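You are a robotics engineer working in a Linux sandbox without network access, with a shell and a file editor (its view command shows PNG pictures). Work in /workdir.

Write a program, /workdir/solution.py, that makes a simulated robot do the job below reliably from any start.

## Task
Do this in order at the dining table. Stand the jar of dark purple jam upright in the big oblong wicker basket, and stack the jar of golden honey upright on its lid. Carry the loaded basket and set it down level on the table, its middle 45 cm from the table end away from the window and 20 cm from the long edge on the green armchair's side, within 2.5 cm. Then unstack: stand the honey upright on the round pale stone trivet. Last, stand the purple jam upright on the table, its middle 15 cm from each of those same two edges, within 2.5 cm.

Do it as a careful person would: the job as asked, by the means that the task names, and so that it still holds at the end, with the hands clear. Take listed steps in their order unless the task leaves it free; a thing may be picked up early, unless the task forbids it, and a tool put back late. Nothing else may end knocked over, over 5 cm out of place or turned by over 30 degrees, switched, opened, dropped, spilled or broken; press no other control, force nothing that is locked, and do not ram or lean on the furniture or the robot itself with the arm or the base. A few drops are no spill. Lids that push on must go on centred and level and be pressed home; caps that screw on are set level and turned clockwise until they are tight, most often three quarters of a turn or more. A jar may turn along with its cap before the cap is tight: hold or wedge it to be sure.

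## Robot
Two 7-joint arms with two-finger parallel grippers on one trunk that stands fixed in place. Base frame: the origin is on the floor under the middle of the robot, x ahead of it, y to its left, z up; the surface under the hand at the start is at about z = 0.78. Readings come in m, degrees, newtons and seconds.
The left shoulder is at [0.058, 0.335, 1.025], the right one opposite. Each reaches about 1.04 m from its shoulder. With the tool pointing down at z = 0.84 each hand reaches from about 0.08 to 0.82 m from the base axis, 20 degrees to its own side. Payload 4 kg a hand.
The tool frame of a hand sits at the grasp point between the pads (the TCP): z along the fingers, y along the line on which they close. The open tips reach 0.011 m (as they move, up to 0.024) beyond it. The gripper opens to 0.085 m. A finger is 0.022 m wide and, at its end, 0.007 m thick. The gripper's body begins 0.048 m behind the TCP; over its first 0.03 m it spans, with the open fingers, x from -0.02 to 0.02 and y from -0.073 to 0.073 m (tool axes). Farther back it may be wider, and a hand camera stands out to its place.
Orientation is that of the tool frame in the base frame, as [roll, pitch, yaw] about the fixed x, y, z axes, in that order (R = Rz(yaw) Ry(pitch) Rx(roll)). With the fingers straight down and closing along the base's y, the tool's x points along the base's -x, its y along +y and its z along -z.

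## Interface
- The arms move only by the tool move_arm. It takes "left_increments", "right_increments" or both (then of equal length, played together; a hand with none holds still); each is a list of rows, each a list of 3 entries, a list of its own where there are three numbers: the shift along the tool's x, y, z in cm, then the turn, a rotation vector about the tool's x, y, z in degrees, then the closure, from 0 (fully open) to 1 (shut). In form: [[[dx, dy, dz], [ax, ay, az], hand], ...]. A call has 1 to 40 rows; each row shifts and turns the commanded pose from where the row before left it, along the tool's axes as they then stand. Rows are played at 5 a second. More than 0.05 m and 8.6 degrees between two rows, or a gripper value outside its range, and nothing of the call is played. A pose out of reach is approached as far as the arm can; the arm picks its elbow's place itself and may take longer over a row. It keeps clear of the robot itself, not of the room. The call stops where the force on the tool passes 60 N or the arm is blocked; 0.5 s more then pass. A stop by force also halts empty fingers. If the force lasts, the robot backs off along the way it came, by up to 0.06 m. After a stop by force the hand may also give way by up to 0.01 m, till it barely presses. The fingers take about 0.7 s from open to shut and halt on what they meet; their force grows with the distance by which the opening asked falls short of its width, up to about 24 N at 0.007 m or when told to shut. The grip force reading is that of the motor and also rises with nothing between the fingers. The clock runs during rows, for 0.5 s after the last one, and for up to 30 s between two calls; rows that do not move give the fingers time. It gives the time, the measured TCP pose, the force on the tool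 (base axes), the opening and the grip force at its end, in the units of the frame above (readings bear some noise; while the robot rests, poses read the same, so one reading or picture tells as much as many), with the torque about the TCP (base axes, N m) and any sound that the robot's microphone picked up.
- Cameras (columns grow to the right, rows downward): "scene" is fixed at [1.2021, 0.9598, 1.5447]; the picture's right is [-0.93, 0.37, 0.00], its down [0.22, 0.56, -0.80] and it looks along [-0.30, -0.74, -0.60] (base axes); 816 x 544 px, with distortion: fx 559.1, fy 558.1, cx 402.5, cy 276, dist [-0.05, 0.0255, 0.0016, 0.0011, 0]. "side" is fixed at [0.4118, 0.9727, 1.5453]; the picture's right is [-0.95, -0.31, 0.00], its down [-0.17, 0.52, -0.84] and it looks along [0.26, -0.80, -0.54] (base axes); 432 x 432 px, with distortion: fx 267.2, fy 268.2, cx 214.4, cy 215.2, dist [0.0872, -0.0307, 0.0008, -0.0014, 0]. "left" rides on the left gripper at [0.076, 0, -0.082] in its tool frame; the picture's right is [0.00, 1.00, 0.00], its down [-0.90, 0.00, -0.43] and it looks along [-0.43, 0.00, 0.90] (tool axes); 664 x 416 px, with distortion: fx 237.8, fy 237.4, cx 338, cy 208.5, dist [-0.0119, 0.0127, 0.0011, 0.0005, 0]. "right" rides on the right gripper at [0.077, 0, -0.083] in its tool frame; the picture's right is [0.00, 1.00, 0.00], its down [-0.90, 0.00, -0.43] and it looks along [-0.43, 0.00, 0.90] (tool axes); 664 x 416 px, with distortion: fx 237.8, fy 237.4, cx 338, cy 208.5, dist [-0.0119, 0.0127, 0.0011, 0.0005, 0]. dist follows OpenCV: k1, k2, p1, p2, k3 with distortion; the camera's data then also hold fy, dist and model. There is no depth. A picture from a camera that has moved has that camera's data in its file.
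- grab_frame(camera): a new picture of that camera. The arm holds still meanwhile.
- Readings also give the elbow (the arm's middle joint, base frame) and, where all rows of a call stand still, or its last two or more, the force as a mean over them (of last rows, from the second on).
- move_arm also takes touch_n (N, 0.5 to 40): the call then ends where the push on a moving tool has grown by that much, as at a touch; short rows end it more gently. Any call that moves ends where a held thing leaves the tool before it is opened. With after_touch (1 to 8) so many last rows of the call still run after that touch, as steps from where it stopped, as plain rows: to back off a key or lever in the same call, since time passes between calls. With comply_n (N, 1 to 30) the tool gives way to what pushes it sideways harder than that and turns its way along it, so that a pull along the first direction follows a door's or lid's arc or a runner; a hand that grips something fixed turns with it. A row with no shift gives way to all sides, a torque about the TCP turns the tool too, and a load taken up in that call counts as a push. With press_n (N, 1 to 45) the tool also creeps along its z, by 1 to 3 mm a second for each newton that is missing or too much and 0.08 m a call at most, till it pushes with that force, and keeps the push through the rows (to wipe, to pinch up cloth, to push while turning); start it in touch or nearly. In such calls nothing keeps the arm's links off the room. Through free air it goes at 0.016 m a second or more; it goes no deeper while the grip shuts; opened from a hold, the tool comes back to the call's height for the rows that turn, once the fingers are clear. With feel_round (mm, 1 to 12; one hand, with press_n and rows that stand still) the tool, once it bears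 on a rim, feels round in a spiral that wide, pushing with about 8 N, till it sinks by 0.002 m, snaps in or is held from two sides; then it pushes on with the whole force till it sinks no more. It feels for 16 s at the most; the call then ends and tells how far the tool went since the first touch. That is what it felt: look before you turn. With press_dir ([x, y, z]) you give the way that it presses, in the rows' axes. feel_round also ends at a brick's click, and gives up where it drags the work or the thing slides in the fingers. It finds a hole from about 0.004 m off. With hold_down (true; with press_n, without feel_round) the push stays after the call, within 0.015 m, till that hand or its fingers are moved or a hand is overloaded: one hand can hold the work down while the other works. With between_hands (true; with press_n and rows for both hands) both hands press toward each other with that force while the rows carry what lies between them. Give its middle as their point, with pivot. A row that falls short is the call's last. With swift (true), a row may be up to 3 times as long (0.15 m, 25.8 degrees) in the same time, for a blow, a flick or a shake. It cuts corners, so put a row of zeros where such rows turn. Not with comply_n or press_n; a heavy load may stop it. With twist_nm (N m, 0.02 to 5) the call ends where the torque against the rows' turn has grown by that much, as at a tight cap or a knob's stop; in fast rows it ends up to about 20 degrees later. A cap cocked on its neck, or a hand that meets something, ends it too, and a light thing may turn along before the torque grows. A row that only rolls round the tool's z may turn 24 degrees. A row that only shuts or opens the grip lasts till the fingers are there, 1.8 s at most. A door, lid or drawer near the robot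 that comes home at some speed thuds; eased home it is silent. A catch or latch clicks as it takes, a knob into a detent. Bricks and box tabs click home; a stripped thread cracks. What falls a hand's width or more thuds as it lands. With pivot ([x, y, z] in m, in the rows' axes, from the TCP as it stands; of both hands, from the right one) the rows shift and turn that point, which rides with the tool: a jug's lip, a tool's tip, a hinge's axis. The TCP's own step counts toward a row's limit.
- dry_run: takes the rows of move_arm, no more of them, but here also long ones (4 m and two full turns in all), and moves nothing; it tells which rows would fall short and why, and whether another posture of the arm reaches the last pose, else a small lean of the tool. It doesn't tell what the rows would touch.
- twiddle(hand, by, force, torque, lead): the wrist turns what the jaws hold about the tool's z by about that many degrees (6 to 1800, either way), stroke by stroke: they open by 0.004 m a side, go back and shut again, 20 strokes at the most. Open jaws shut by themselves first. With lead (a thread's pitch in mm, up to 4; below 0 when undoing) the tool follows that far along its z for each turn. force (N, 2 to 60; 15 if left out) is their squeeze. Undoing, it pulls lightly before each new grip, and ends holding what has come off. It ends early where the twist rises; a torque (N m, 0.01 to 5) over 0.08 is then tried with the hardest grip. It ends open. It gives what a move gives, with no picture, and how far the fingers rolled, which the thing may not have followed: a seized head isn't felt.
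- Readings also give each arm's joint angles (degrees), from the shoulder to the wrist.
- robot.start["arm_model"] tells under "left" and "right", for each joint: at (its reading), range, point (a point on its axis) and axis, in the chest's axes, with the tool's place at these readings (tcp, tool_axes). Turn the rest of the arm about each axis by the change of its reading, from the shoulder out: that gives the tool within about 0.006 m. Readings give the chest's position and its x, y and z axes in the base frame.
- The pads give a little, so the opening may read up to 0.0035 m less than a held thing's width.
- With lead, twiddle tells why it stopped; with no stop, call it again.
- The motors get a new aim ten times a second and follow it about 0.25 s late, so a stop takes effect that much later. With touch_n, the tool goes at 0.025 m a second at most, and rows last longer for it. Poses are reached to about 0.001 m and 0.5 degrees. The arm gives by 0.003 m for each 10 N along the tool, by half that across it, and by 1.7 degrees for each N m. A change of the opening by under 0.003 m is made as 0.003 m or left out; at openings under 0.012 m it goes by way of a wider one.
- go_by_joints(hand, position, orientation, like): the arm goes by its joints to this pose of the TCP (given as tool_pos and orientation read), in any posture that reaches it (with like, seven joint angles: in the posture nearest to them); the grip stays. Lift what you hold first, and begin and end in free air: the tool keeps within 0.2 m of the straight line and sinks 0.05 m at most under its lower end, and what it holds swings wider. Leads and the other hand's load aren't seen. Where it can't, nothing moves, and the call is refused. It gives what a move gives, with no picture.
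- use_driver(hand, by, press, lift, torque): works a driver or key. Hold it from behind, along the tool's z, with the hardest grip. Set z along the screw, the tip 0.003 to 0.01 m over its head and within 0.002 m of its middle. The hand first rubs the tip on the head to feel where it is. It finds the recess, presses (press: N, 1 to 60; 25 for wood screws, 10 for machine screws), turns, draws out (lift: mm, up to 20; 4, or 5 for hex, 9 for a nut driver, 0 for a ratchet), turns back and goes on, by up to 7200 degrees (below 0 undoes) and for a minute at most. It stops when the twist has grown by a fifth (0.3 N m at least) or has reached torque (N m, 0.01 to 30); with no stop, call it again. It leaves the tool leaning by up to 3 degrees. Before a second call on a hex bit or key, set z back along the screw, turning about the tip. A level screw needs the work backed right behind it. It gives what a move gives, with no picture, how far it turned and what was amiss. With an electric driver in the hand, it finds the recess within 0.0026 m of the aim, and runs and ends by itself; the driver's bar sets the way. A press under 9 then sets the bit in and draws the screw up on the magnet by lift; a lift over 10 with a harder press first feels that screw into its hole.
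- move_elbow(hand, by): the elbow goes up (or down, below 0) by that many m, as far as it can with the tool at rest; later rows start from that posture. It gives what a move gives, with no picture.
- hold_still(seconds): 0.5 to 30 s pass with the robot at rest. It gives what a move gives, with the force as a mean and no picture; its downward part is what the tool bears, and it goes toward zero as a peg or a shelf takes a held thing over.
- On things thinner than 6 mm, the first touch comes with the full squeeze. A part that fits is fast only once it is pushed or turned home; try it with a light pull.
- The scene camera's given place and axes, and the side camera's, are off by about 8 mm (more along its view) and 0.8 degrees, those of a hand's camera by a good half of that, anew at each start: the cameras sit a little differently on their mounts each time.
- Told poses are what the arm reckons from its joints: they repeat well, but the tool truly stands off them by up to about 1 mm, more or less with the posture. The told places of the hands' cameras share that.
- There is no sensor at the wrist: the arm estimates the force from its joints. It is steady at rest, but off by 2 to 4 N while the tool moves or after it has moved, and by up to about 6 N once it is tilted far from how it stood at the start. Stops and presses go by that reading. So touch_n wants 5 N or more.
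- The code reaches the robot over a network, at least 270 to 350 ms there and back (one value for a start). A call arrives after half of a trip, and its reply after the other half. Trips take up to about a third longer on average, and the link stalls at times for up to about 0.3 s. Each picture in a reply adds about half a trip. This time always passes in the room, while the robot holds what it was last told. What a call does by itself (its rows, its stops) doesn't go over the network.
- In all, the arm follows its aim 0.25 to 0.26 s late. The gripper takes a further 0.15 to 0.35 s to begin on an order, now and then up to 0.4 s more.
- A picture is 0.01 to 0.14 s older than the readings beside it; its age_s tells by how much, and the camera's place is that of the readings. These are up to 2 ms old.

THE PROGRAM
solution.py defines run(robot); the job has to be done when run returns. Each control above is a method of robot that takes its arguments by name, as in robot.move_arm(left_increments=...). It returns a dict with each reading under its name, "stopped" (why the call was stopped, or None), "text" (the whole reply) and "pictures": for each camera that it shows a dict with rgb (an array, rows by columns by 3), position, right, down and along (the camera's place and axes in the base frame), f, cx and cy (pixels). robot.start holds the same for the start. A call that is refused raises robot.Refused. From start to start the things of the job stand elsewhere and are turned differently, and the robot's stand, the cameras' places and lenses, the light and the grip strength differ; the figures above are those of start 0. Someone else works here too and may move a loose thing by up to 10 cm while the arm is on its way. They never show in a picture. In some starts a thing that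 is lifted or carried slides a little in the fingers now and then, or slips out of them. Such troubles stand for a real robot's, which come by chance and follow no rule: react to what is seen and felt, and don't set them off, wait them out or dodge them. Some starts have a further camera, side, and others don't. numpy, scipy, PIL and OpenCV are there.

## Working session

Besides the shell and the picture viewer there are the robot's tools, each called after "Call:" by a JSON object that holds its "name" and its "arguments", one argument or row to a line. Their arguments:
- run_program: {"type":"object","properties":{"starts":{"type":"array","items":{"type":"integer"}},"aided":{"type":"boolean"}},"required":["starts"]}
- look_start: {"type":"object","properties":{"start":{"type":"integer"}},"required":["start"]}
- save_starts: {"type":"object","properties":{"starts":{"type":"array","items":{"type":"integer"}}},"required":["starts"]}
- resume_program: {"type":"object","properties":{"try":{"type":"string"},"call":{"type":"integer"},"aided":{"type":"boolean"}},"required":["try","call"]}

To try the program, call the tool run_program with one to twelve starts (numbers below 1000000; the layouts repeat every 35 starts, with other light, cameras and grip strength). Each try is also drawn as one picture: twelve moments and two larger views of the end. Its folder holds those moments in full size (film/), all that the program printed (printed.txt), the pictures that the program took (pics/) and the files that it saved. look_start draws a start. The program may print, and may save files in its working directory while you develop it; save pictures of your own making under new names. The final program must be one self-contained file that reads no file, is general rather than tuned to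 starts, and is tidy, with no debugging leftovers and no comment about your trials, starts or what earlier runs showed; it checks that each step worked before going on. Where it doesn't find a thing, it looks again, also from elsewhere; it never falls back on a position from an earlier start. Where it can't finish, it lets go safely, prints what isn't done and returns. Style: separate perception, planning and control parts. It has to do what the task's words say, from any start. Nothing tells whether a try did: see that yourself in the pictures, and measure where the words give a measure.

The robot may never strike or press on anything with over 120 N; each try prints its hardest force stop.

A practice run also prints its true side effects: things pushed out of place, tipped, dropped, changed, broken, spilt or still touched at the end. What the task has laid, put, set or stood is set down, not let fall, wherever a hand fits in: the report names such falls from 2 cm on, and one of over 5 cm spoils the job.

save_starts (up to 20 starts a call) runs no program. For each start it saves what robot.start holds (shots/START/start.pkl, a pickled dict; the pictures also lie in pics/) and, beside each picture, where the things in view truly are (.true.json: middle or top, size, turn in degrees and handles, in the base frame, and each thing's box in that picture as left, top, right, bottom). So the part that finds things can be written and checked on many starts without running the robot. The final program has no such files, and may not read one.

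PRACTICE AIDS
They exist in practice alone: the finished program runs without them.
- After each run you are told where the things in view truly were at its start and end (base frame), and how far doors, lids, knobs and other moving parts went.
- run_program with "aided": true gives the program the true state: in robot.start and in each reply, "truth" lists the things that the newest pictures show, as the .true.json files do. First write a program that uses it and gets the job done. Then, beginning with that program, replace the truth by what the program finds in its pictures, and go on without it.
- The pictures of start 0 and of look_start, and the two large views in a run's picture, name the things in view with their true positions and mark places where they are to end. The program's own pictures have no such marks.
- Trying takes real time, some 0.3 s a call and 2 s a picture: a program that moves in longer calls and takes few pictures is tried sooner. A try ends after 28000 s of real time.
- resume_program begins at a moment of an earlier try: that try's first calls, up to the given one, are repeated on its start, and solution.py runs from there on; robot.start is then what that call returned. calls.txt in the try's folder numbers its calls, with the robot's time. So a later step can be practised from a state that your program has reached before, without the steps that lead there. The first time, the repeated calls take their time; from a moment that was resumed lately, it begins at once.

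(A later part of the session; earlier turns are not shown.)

Call:
{"name": "run_program", "arguments": {
  "starts": [707,714,720,723,727,728,731,735,740,756,765,769]
}}

```text
start 707: the program ran to its end; ended at 409 s after 177 calls; force stops 0; side effects: none; picture: runs/022_start707/film.png
truly, at the start (base frame, m): jar of plum jam middle [0.422, 0.094, 0.827], turned 48.0 degrees; wicker basket top [0.361, -0.113, 0.788], turned 180.0 degrees; jar of honey middle [0.586, 0.146, 0.827], turned -60.0 degrees; wicker basket middle [0.361, -0.113, 0.845], turned 180.0 degrees; dining table top [0.85, 0.18, 0.78], turned 180.0 degrees; round trivet middle [0.825, 0.012, 0.79], turned -89.0 degrees; remote control middle [0.4, -0.34, 0.789], turned -90.0 degrees; remote control power key middle [0.47, -0.34, 0.801], slid to -0.0 (shut 0.0, open 0.003)
truly, at the end (base frame, m): jar of plum jam middle [0.328, 0.208, 0.827], turned 59.0 degrees; wicker basket top [0.631, 0.163, 0.788], turned -134.0 degrees; jar of honey middle [0.824, 0.013, 0.846], turned -78.0 degrees; wicker basket middle [0.631, 0.163, 0.845], turned -134.0 degrees; dining table top [0.85, 0.18, 0.78], turned 180.0 degrees; round trivet middle [0.825, 0.012, 0.79], turned -89.0 degrees; remote control power key middle [0.47, -0.34, 0.801], slid to -0.0 (shut 0.0, open 0.003); remote control middle [0.4, -0.34, 0.789], turned -90.0 degrees
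truly, parts that move: remote control power key slides from 0 (shut) to 3 (open) mm: -0 at the start, -0 to -0 on the way, -0 at the end
The job is done.

start 714: the program ran to its end; ended at 399 s after 170 calls; force stops 0; side effects: none; picture: runs/022_start714/film.png
truly, at the start (base frame, m): jar of plum jam middle [0.496, 0.24, 0.827], turned -96.0 degrees; wicker basket top [0.494, -0.181, 0.788], turned -180.0 degrees; jar of honey middle [0.687, 0.244, 0.827], turned -133.0 degrees; wicker basket middle [0.494, -0.181, 0.845], turned -180.0 degrees; dining table top [0.9, 0.13, 0.78], turned -180.0 degrees; round trivet middle [0.948, 0.047, 0.79], turned -35.0 degrees
truly, at the end (base frame, m): jar of plum jam middle [0.381, 0.16, 0.827], turned -99.0 degrees; wicker basket top [0.68, 0.111, 0.788], turned -143.0 degrees; jar of honey middle [0.92, 0.018, 0.846], turned -131.0 degrees; wicker basket middle [0.68, 0.111, 0.845], turned -143.0 degrees; dining table top [0.9, 0.13, 0.78], turned -180.0 degrees; round trivet middle [0.948, 0.047, 0.79], turned -35.0 degrees; remote control power key middle [0.52, -0.39, 0.801], slid to -0.0 (shut 0.0, open 0.003); remote control middle [0.45, -0.39, 0.789], turned -90.0 degrees
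truly, parts that move: remote control power key slides from 0 (shut) to 3 (open) mm: -0 at the start, -0 to -0 on the way, -0 at the end
The job is done.

start 720: the program ran to its end; ended at 392 s after 170 calls; force stops 0; side effects: none; picture: runs/022_start720/film.png
truly, at the start (base frame, m): jar of plum jam middle [0.705, 0.069, 0.827], turned 171.0 degrees; wicker basket top [0.388, -0.109, 0.788], turned 180.0 degrees; jar of honey middle [0.69, 0.224, 0.827], turned -5.0 degrees; wicker basket middle [0.388, -0.109, 0.845], turned 180.0 degrees; dining table top [0.9, 0.13, 0.78], turned 180.0 degrees; round trivet middle [0.874, 0.049, 0.79], turned -10.0 degrees
truly, at the end (base frame, m): jar of plum jam middle [0.382, 0.16, 0.827], turned -142.0 degrees; wicker basket top [0.673, 0.113, 0.788], turned -112.0 degrees; jar of honey middle [0.859, 0.053, 0.846], turned 9.0 degrees; wicker basket middle [0.673, 0.113, 0.845], turned -112.0 degrees; dining table top [0.9, 0.13, 0.78], turned 180.0 degrees; round trivet middle [0.874, 0.049, 0.79], turned -10.0 degrees; remote control power key middle [0.52, -0.39, 0.801], slid to -0.0 (shut 0.0, open 0.003); remote control middle [0.45, -0.39, 0.789], turned -90.0 degrees
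truly, parts that move: remote control power key slides from 0 (shut) to 3 (open) mm: -0 at the start, -0 to -0 on the way, -0 at the end
The job is done.

start 723: the program ran to its end; ended at 411 s after 171 calls; force stops 0; side effects: none; picture: runs/022_start723/film.png
truly, at the start (base frame, m): jar of plum jam middle [0.454, 0.282, 0.827], turned 87.0 degrees; wicker basket top [0.53, -0.12, 0.788], turned -180.0 degrees; jar of honey middle [0.467, 0.083, 0.827], turned 90.0 degrees; wicker basket middle [0.53, -0.12, 0.845], turned -180.0 degrees; dining table top [0.9, 0.18, 0.78], turned -180.0 degrees; round trivet middle [0.96, 0.108, 0.79], turned -109.0 degrees; remote control middle [0.45, -0.34, 0.789], turned -90.0 degrees
truly, at the end (base frame, m): jar of plum jam middle [0.383, 0.21, 0.827], turned -2.0 degrees; wicker basket top [0.672, 0.157, 0.788], turned 113.0 degrees; jar of honey middle [0.933, 0.145, 0.846], turned -14.0 degrees; wicker basket middle [0.672, 0.157, 0.845], turned 113.0 degrees; dining table top [0.9, 0.18, 0.78], turned -180.0 degrees; round trivet middle [0.96, 0.108, 0.79], turned -109.0 degrees; remote control power key middle [0.52, -0.34, 0.801], slid to -0.0 (shut 0.0, open 0.003); remote control middle [0.45, -0.34, 0.789], turned -90.0 degrees
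truly, parts that move: remote control power key slides from 0 (shut) to 3 (open) mm: -0 at the start, -0 to -0 on the way, -0 at the end
The job is done.

start 727: the program ran to its end; ended at 405 s after 176 calls; force stops 0; side effects: none; picture: runs/022_start727/film.png
truly, at the start (base frame, m): jar of plum jam middle [0.615, 0.236, 0.827], turned 132.0 degrees; wicker basket top [0.43, -0.123, 0.788], turned 180.0 degrees; jar of honey middle [0.423, 0.188, 0.827], turned 9.0 degrees; wicker basket middle [0.43, -0.123, 0.845], turned 180.0 degrees; dining table top [0.9, 0.18, 0.78], turned 180.0 degrees; round trivet middle [0.917, 0.051, 0.79], turned 178.0 degrees; remote control middle [0.45, -0.34, 0.789], turned -90.0 degrees; remote control power key middle [0.52, -0.34, 0.801], slid to -0.0 (shut 0.0, open 0.003)
truly, at the end (base frame, m): jar of plum jam middle [0.383, 0.209, 0.827], turned 143.0 degrees; wicker basket top [0.683, 0.161, 0.788], turned -143.0 degrees; jar of honey middle [0.883, 0.017, 0.846], turned 27.0 degrees; wicker basket middle [0.683, 0.161, 0.845], turned -143.0 degrees; dining table top [0.9, 0.18, 0.78], turned 180.0 degrees; round trivet middle [0.917, 0.051, 0.79], turned 178.0 degrees; remote control power key middle [0.52, -0.34, 0.801], slid to -0.0 (shut 0.0, open 0.003); remote control middle [0.45, -0.34, 0.789], turned -90.0 degrees
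truly, parts that move: remote control power key slides from 0 (shut) to 3 (open) mm: -0 at the start, -0 to -0 on the way, -0 at the end
The job is done.

start 728: the program ran to its end; ended at 386 s after 170 calls; force stops 0; side effects: none; picture: runs/022_start728/film.png
truly, at the start (base frame, m): jar of plum jam middle [0.594, 0.251, 0.827], turned 73.0 degrees; wicker basket top [0.346, -0.152, 0.788], turned 180.0 degrees; jar of honey middle [0.591, 0.079, 0.827], turned 149.0 degrees; wicker basket middle [0.346, -0.152, 0.845], turned 180.0 degrees; dining table top [0.85, 0.18, 0.78], turned 180.0 degrees; round trivet middle [0.821, 0.119, 0.79], turned -180.0 degrees; remote control middle [0.4, -0.34, 0.789], turned -90.0 degrees
truly, at the end (base frame, m): jar of plum jam middle [0.33, 0.211, 0.827], turned 99.0 degrees; wicker basket top [0.619, 0.165, 0.788], turned -105.0 degrees; jar of honey middle [0.805, 0.123, 0.846], turned -169.0 degrees; wicker basket middle [0.619, 0.165, 0.845], turned -105.0 degrees; dining table top [0.85, 0.18, 0.78], turned 180.0 degrees; round trivet middle [0.821, 0.119, 0.79], turned -180.0 degrees; remote control power key middle [0.47, -0.34, 0.801], slid to -0.0 (shut 0.0, open 0.003); remote control middle [0.4, -0.34, 0.789], turned -90.0 degrees
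truly, parts that move: remote control power key slides from 0 (shut) to 3 (open) mm: -0 at the start, -0 to -0 on the way, -0 at the end
The job is done.

start 731: the program ran to its end; ended at 395 s after 171 calls; force stops 0; side effects: none; picture: runs/022_start731/film.png
truly, at the start (base frame, m): jar of plum jam middle [0.398, 0.208, 0.827], turned 91.0 degrees; wicker basket top [0.465, -0.013, 0.788], turned 180.0 degrees; jar of honey middle [0.566, 0.341, 0.827], turned 0.0 degrees; wicker basket middle [0.465, -0.013, 0.845], turned 180.0 degrees; dining table top [0.85, 0.23, 0.78], turned 180.0 degrees; round trivet middle [0.795, 0.097, 0.79], turned -152.0 degrees; remote control power key middle [0.47, -0.29, 0.801], slid to -0.0 (shut 0.0, open 0.003); remote control middle [0.4, -0.29, 0.789], turned -90.0 degrees
truly, at the end (base frame, m): jar of plum jam middle [0.328, 0.259, 0.827], turned 121.0 degrees; wicker basket top [0.621, 0.215, 0.788], turned -127.0 degrees; jar of honey middle [0.793, 0.096, 0.846], turned 9.0 degrees; wicker basket middle [0.621, 0.215, 0.845], turned -127.0 degrees; dining table top [0.85, 0.23, 0.78], turned 180.0 degrees; round trivet middle [0.795, 0.097, 0.79], turned -152.0 degrees; remote control power key middle [0.47, -0.29, 0.801], slid to -0.0 (shut 0.0, open 0.003); remote control middle [0.4, -0.29, 0.789], turned -90.0 degrees
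truly, parts that move: remote control power key slides from 0 (shut) to 3 (open) mm: -0 at the start, -0 to -0 on the way, -0 at the end
The job is done.

start 735: the program ran to its end; ended at 418 s after 174 calls; force stops 0; side effects: none; picture: runs/022_start735/film.png
truly, at the start (base frame, m): jar of plum jam middle [0.471, 0.195, 0.827], turned -76.0 degrees; wicker basket top [0.577, -0.108, 0.788], turned 180.0 degrees; jar of honey middle [0.676, 0.205, 0.827], turned 46.0 degrees; wicker basket middle [0.577, -0.108, 0.845], turned 180.0 degrees; dining table top [0.9, 0.13, 0.78], turned 180.0 degrees; round trivet middle [0.924, 0.049, 0.79], turned 132.0 degrees; remote control power key middle [0.52, -0.39, 0.801], slid to -0.0 (shut 0.0, open 0.003); remote control middle [0.45, -0.39, 0.789], turned -90.0 degrees
truly, at the end (base frame, m): jar of plum jam middle [0.382, 0.158, 0.827], turned -63.0 degrees; wicker basket top [0.679, 0.112, 0.788], turned -135.0 degrees; jar of honey middle [0.901, 0.005, 0.846], turned 77.0 degrees; wicker basket middle [0.679, 0.112, 0.845], turned -135.0 degrees; dining table top [0.9, 0.13, 0.78], turned 180.0 degrees; round trivet middle [0.924, 0.049, 0.79], turned 132.0 degrees; remote control power key middle [0.52, -0.39, 0.801], slid to -0.0 (shut 0.0, open 0.003); remote control middle [0.45, -0.39, 0.789], turned -90.0 degrees
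truly, parts that move: remote control power key slides from 0 (shut) to 3 (open) mm: -0 at the start, -0 to -0 on the way, -0 at the end
The job is done.

start 740: the program ran to its end; ended at 393 s after 169 calls; force stops 0; side effects: none; picture: runs/022_start740/film.png
truly, at the start (base frame, m): jar of plum jam middle [0.531, 0.24, 0.827], turned -179.0 degrees; wicker basket top [0.441, -0.179, 0.788], turned 180.0 degrees; jar of honey middle [0.435, 0.017, 0.827], turned -46.0 degrees; wicker basket middle [0.441, -0.179, 0.845], turned 180.0 degrees; dining table top [0.85, 0.13, 0.78], turned 180.0 degrees; round trivet middle [0.914, 0.048, 0.79], turned 98.0 degrees
truly, at the end (base frame, m): jar of plum jam middle [0.33, 0.159, 0.827], turned -172.0 degrees; wicker basket top [0.63, 0.112, 0.788], turned -143.0 degrees; jar of honey middle [0.883, 0.017, 0.846], turned -5.0 degrees; wicker basket middle [0.63, 0.112, 0.845], turned -143.0 degrees; dining table top [0.85, 0.13, 0.78], turned 180.0 degrees; round trivet middle [0.914, 0.048, 0.79], turned 98.0 degrees; remote control power key middle [0.47, -0.39, 0.801], slid to -0.0 (shut 0.0, open 0.003); remote control middle [0.4, -0.39, 0.789], turned -90.0 degrees
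truly, parts that move: remote control power key slides from 0 (shut) to 3 (open) mm: -0 at the start, -0 to -0 on the way, -0 at the end
The job is done.

start 756: the program ran to its end; ended at 391 s after 171 calls; force stops 0; side effects: none; picture: runs/022_start756/film.png
truly, at the start (base frame, m): jar of plum jam middle [0.332, 0.042, 0.827], turned 8.0 degrees; wicker basket top [0.324, -0.162, 0.788], turned 180.0 degrees; jar of honey middle [0.508, 0.312, 0.827], turned -132.0 degrees; wicker basket middle [0.324, -0.162, 0.845], turned 180.0 degrees; dining table top [0.85, 0.18, 0.78], turned 180.0 degrees; round trivet middle [0.809, 0.084, 0.79], turned -36.0 degrees; remote control power key middle [0.47, -0.34, 0.801], slid to -0.0 (shut 0.0, open 0.003); remote control middle [0.4, -0.34, 0.789], turned -90.0 degrees
truly, at the end (base frame, m): jar of plum jam middle [0.331, 0.211, 0.827], turned 62.0 degrees; wicker basket top [0.618, 0.167, 0.788], turned -112.0 degrees; jar of honey middle [0.795, 0.087, 0.846], turned -135.0 degrees; wicker basket middle [0.618, 0.167, 0.845], turned -112.0 degrees; dining table top [0.85, 0.18, 0.78], turned 180.0 degrees; round trivet middle [0.809, 0.084, 0.79], turned -36.0 degrees; remote control power key middle [0.47, -0.34, 0.801], slid to -0.0 (shut 0.0, open 0.003); remote control middle [0.4, -0.34, 0.789], turned -90.0 degrees
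truly, parts that move: remote control power key slides from 0 (shut) to 3 (open) mm: -0 at the start, -0 to -0 on the way, -0 at the end
The job is done.

start 765: the program ran to its end; ended at 405 s after 171 calls; force stops 0; side effects: none; picture: runs/022_start765/film.png
truly, at the start (base frame, m): jar of plum jam middle [0.337, 0.219, 0.827], turned -164.0 degrees; wicker basket top [0.389, -0.091, 0.788], turned 180.0 degrees; jar of honey middle [0.613, 0.134, 0.827], turned 31.0 degrees; wicker basket middle [0.389, -0.091, 0.845], turned 180.0 degrees; dining table top [0.85, 0.23, 0.78], turned 180.0 degrees; round trivet middle [0.809, 0.065, 0.79], turned 84.0 degrees; remote control power key middle [0.47, -0.29, 0.801], slid to -0.0 (shut 0.0, open 0.003); remote control middle [0.4, -0.29, 0.789], turned -90.0 degrees
truly, at the end (base frame, m): jar of plum jam middle [0.33, 0.258, 0.827], turned -163.0 degrees; wicker basket top [0.628, 0.211, 0.788], turned -135.0 degrees; jar of honey middle [0.811, 0.062, 0.846], turned 36.0 degrees; wicker basket middle [0.628, 0.211, 0.845], turned -135.0 degrees; dining table top [0.85, 0.23, 0.78], turned 180.0 degrees; round trivet middle [0.809, 0.065, 0.79], turned 84.0 degrees; remote control power key middle [0.47, -0.29, 0.801], slid to -0.0 (shut 0.0, open 0.003); remote control middle [0.4, -0.29, 0.789], turned -90.0 degrees
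truly, parts that move: remote control power key slides from 0 (shut) to 3 (open) mm: -0 at the start, -0 to -0 on the way, -0 at the end
The job is done.

start 769: the program ran to its end; ended at 560 s after 233 calls; force stops 0; side effects: none; picture: runs/022_start769/film.png
truly, at the start (base frame, m): jar of plum jam middle [0.437, 0.006, 0.827], turned -147.0 degrees; wicker basket top [0.346, -0.197, 0.788], turned 180.0 degrees; jar of honey middle [0.789, 0.198, 0.827], turned 118.0 degrees; wicker basket middle [0.346, -0.197, 0.845], turned 180.0 degrees; dining table top [0.85, 0.13, 0.78], turned 180.0 degrees; round trivet middle [0.874, 0.003, 0.79], turned -40.0 degrees; remote control middle [0.4, -0.39, 0.789], turned -90.0 degrees
truly, at the end (base frame, m): jar of plum jam middle [0.33, 0.16, 0.827], turned -93.0 degrees; wicker basket top [0.63, 0.11, 0.788], turned -120.0 degrees; jar of honey middle [0.857, -0.004, 0.846], turned 133.0 degrees; wicker basket middle [0.63, 0.11, 0.845], turned -120.0 degrees; dining table top [0.85, 0.13, 0.78], turned 180.0 degrees; round trivet middle [0.874, 0.003, 0.79], turned -40.0 degrees; remote control power key middle [0.47, -0.39, 0.801], slid to -0.0 (shut 0.0, open 0.003); remote control middle [0.4, -0.39, 0.789], turned -90.0 degrees
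truly, parts that move: remote control power key slides from 0 (shut) to 3 (open) mm: -0 at the start, -0 to -0 on the way, -0 at the end
Setback: stopped in row 6 (right hand): the held thing left the tool; the commanded pose is now the measured one
Setback: the jam has slid in the fingers and needs a new hold
The job is done.
```

```bash
cd /workdir; md5sum solution.py runs/022_start769/solution.py; python - <<'E'
import numpy as np
# table top, jam, basket, honey, trivet: true places at the end
R={707:(.85,.18,.328,.208,.631,.163,.824,.013,.825,.012),714:(.9,.13,.381,.16,.68,.111,.92,.018,.948,.047),
720:(.9,.13,.382,.16,.673,.113,.859,.053,.874,.049),723:(.9,.18,.383,.21,.672,.157,.933,.145,.96,.108),
727:(.9,.18,.383,.209,.683,.161,.883,.017,.917,.051),728:(.85,.18,.33,.211,.619,.165,.805,.123,.821,.119),
731:(.85,.23,.328,.259,.621,.215,.793,.096,.795,.097),735:(.9,.13,.382,.158,.679,.112,.901,.005,.924,.049),
740:(.85,.13,.33,.159,.63,.112,.883,.017,.914,.048),756:(.85,.18,.331,.211,.618,.167,.795,.087,.809,.084),
765:(.85,.23,.33,.258,.628,.211,.811,.062,.809,.065),769:(.85,.13,.33,.16,.63,.11,.857,-.004,.874,.003)}
for k,v in R.items():
    T,j,b,h,t=np.reshape(v,(5,2)); n=lambda x:100*np.linalg.norm(x)
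    print(k,'basket %.1f cm  jam %.1f cm  honey off trivet middle %.1f cm'%(n(b-T-[-.22,-.02]),n(j-T-[-.52,.03]),n(h-t)))
E
grep -H Setback runs/020_*/printed.txt runs/022_*/printed.txt | sort | uniq -c | cut -c1-150
```

```text
0c8d16205cddbcc8dfef42c3d6bede65  solution.py
0c8d16205cddbcc8dfef42c3d6bede65  runs/022_start769/solution.py
707 basket 0.3 cm  jam 0.3 cm  honey off trivet middle 0.1 cm
714 basket 0.1 cm  jam 0.1 cm  honey off trivet middle 4.0 cm
720 basket 0.8 cm  jam 0.2 cm  honey off trivet middle 1.6 cm
723 basket 0.9 cm  jam 0.3 cm  honey off trivet middle 4.6 cm
727 basket 0.3 cm  jam 0.3 cm  honey off trivet middle 4.8 cm
728 basket 1.2 cm  jam 0.1 cm  honey off trivet middle 1.6 cm
731 basket 1.0 cm  jam 0.2 cm  honey off trivet middle 0.2 cm
735 basket 0.2 cm  jam 0.3 cm  honey off trivet middle 5.0 cm
740 basket 0.2 cm  jam 0.1 cm  honey off trivet middle 4.4 cm
756 basket 1.4 cm  jam 0.1 cm  honey off trivet middle 1.4 cm
765 basket 0.2 cm  jam 0.2 cm  honey off trivet middle 0.4 cm
769 basket 0.0 cm  jam 0.0 cm  honey off trivet middle 1.8 cm
      1 runs/020_start27/printed.txt:Setback: the basket has slid in the fingers and needs a new hold
     11 runs/020_start27/printed.txt:Setback: the hand could not get to the basket
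      1 runs/020_start28/printed.txt:Setback: the basket has slid in the fingers and needs a new hold
      1 runs/022_start769/printed.txt:Setback: stopped in row 6 (right hand): the held thing left the tool; the commanded pose is now the measured one
      1 runs/022_start769/printed.txt:Setback: the jam has slid in the fingers and needs a new hold
```

View /workdir/runs/022_start769/film.png

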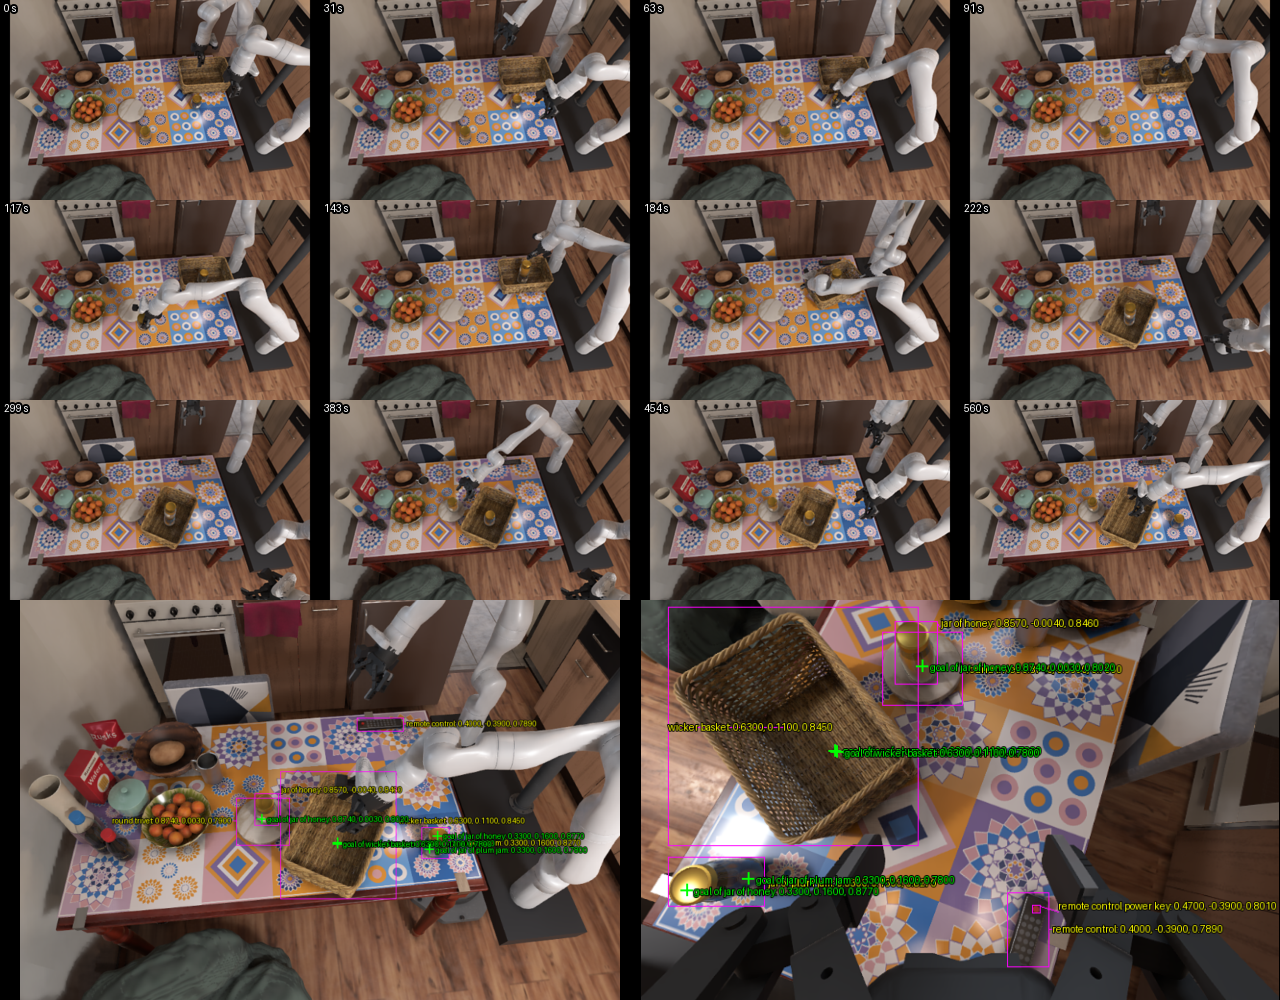

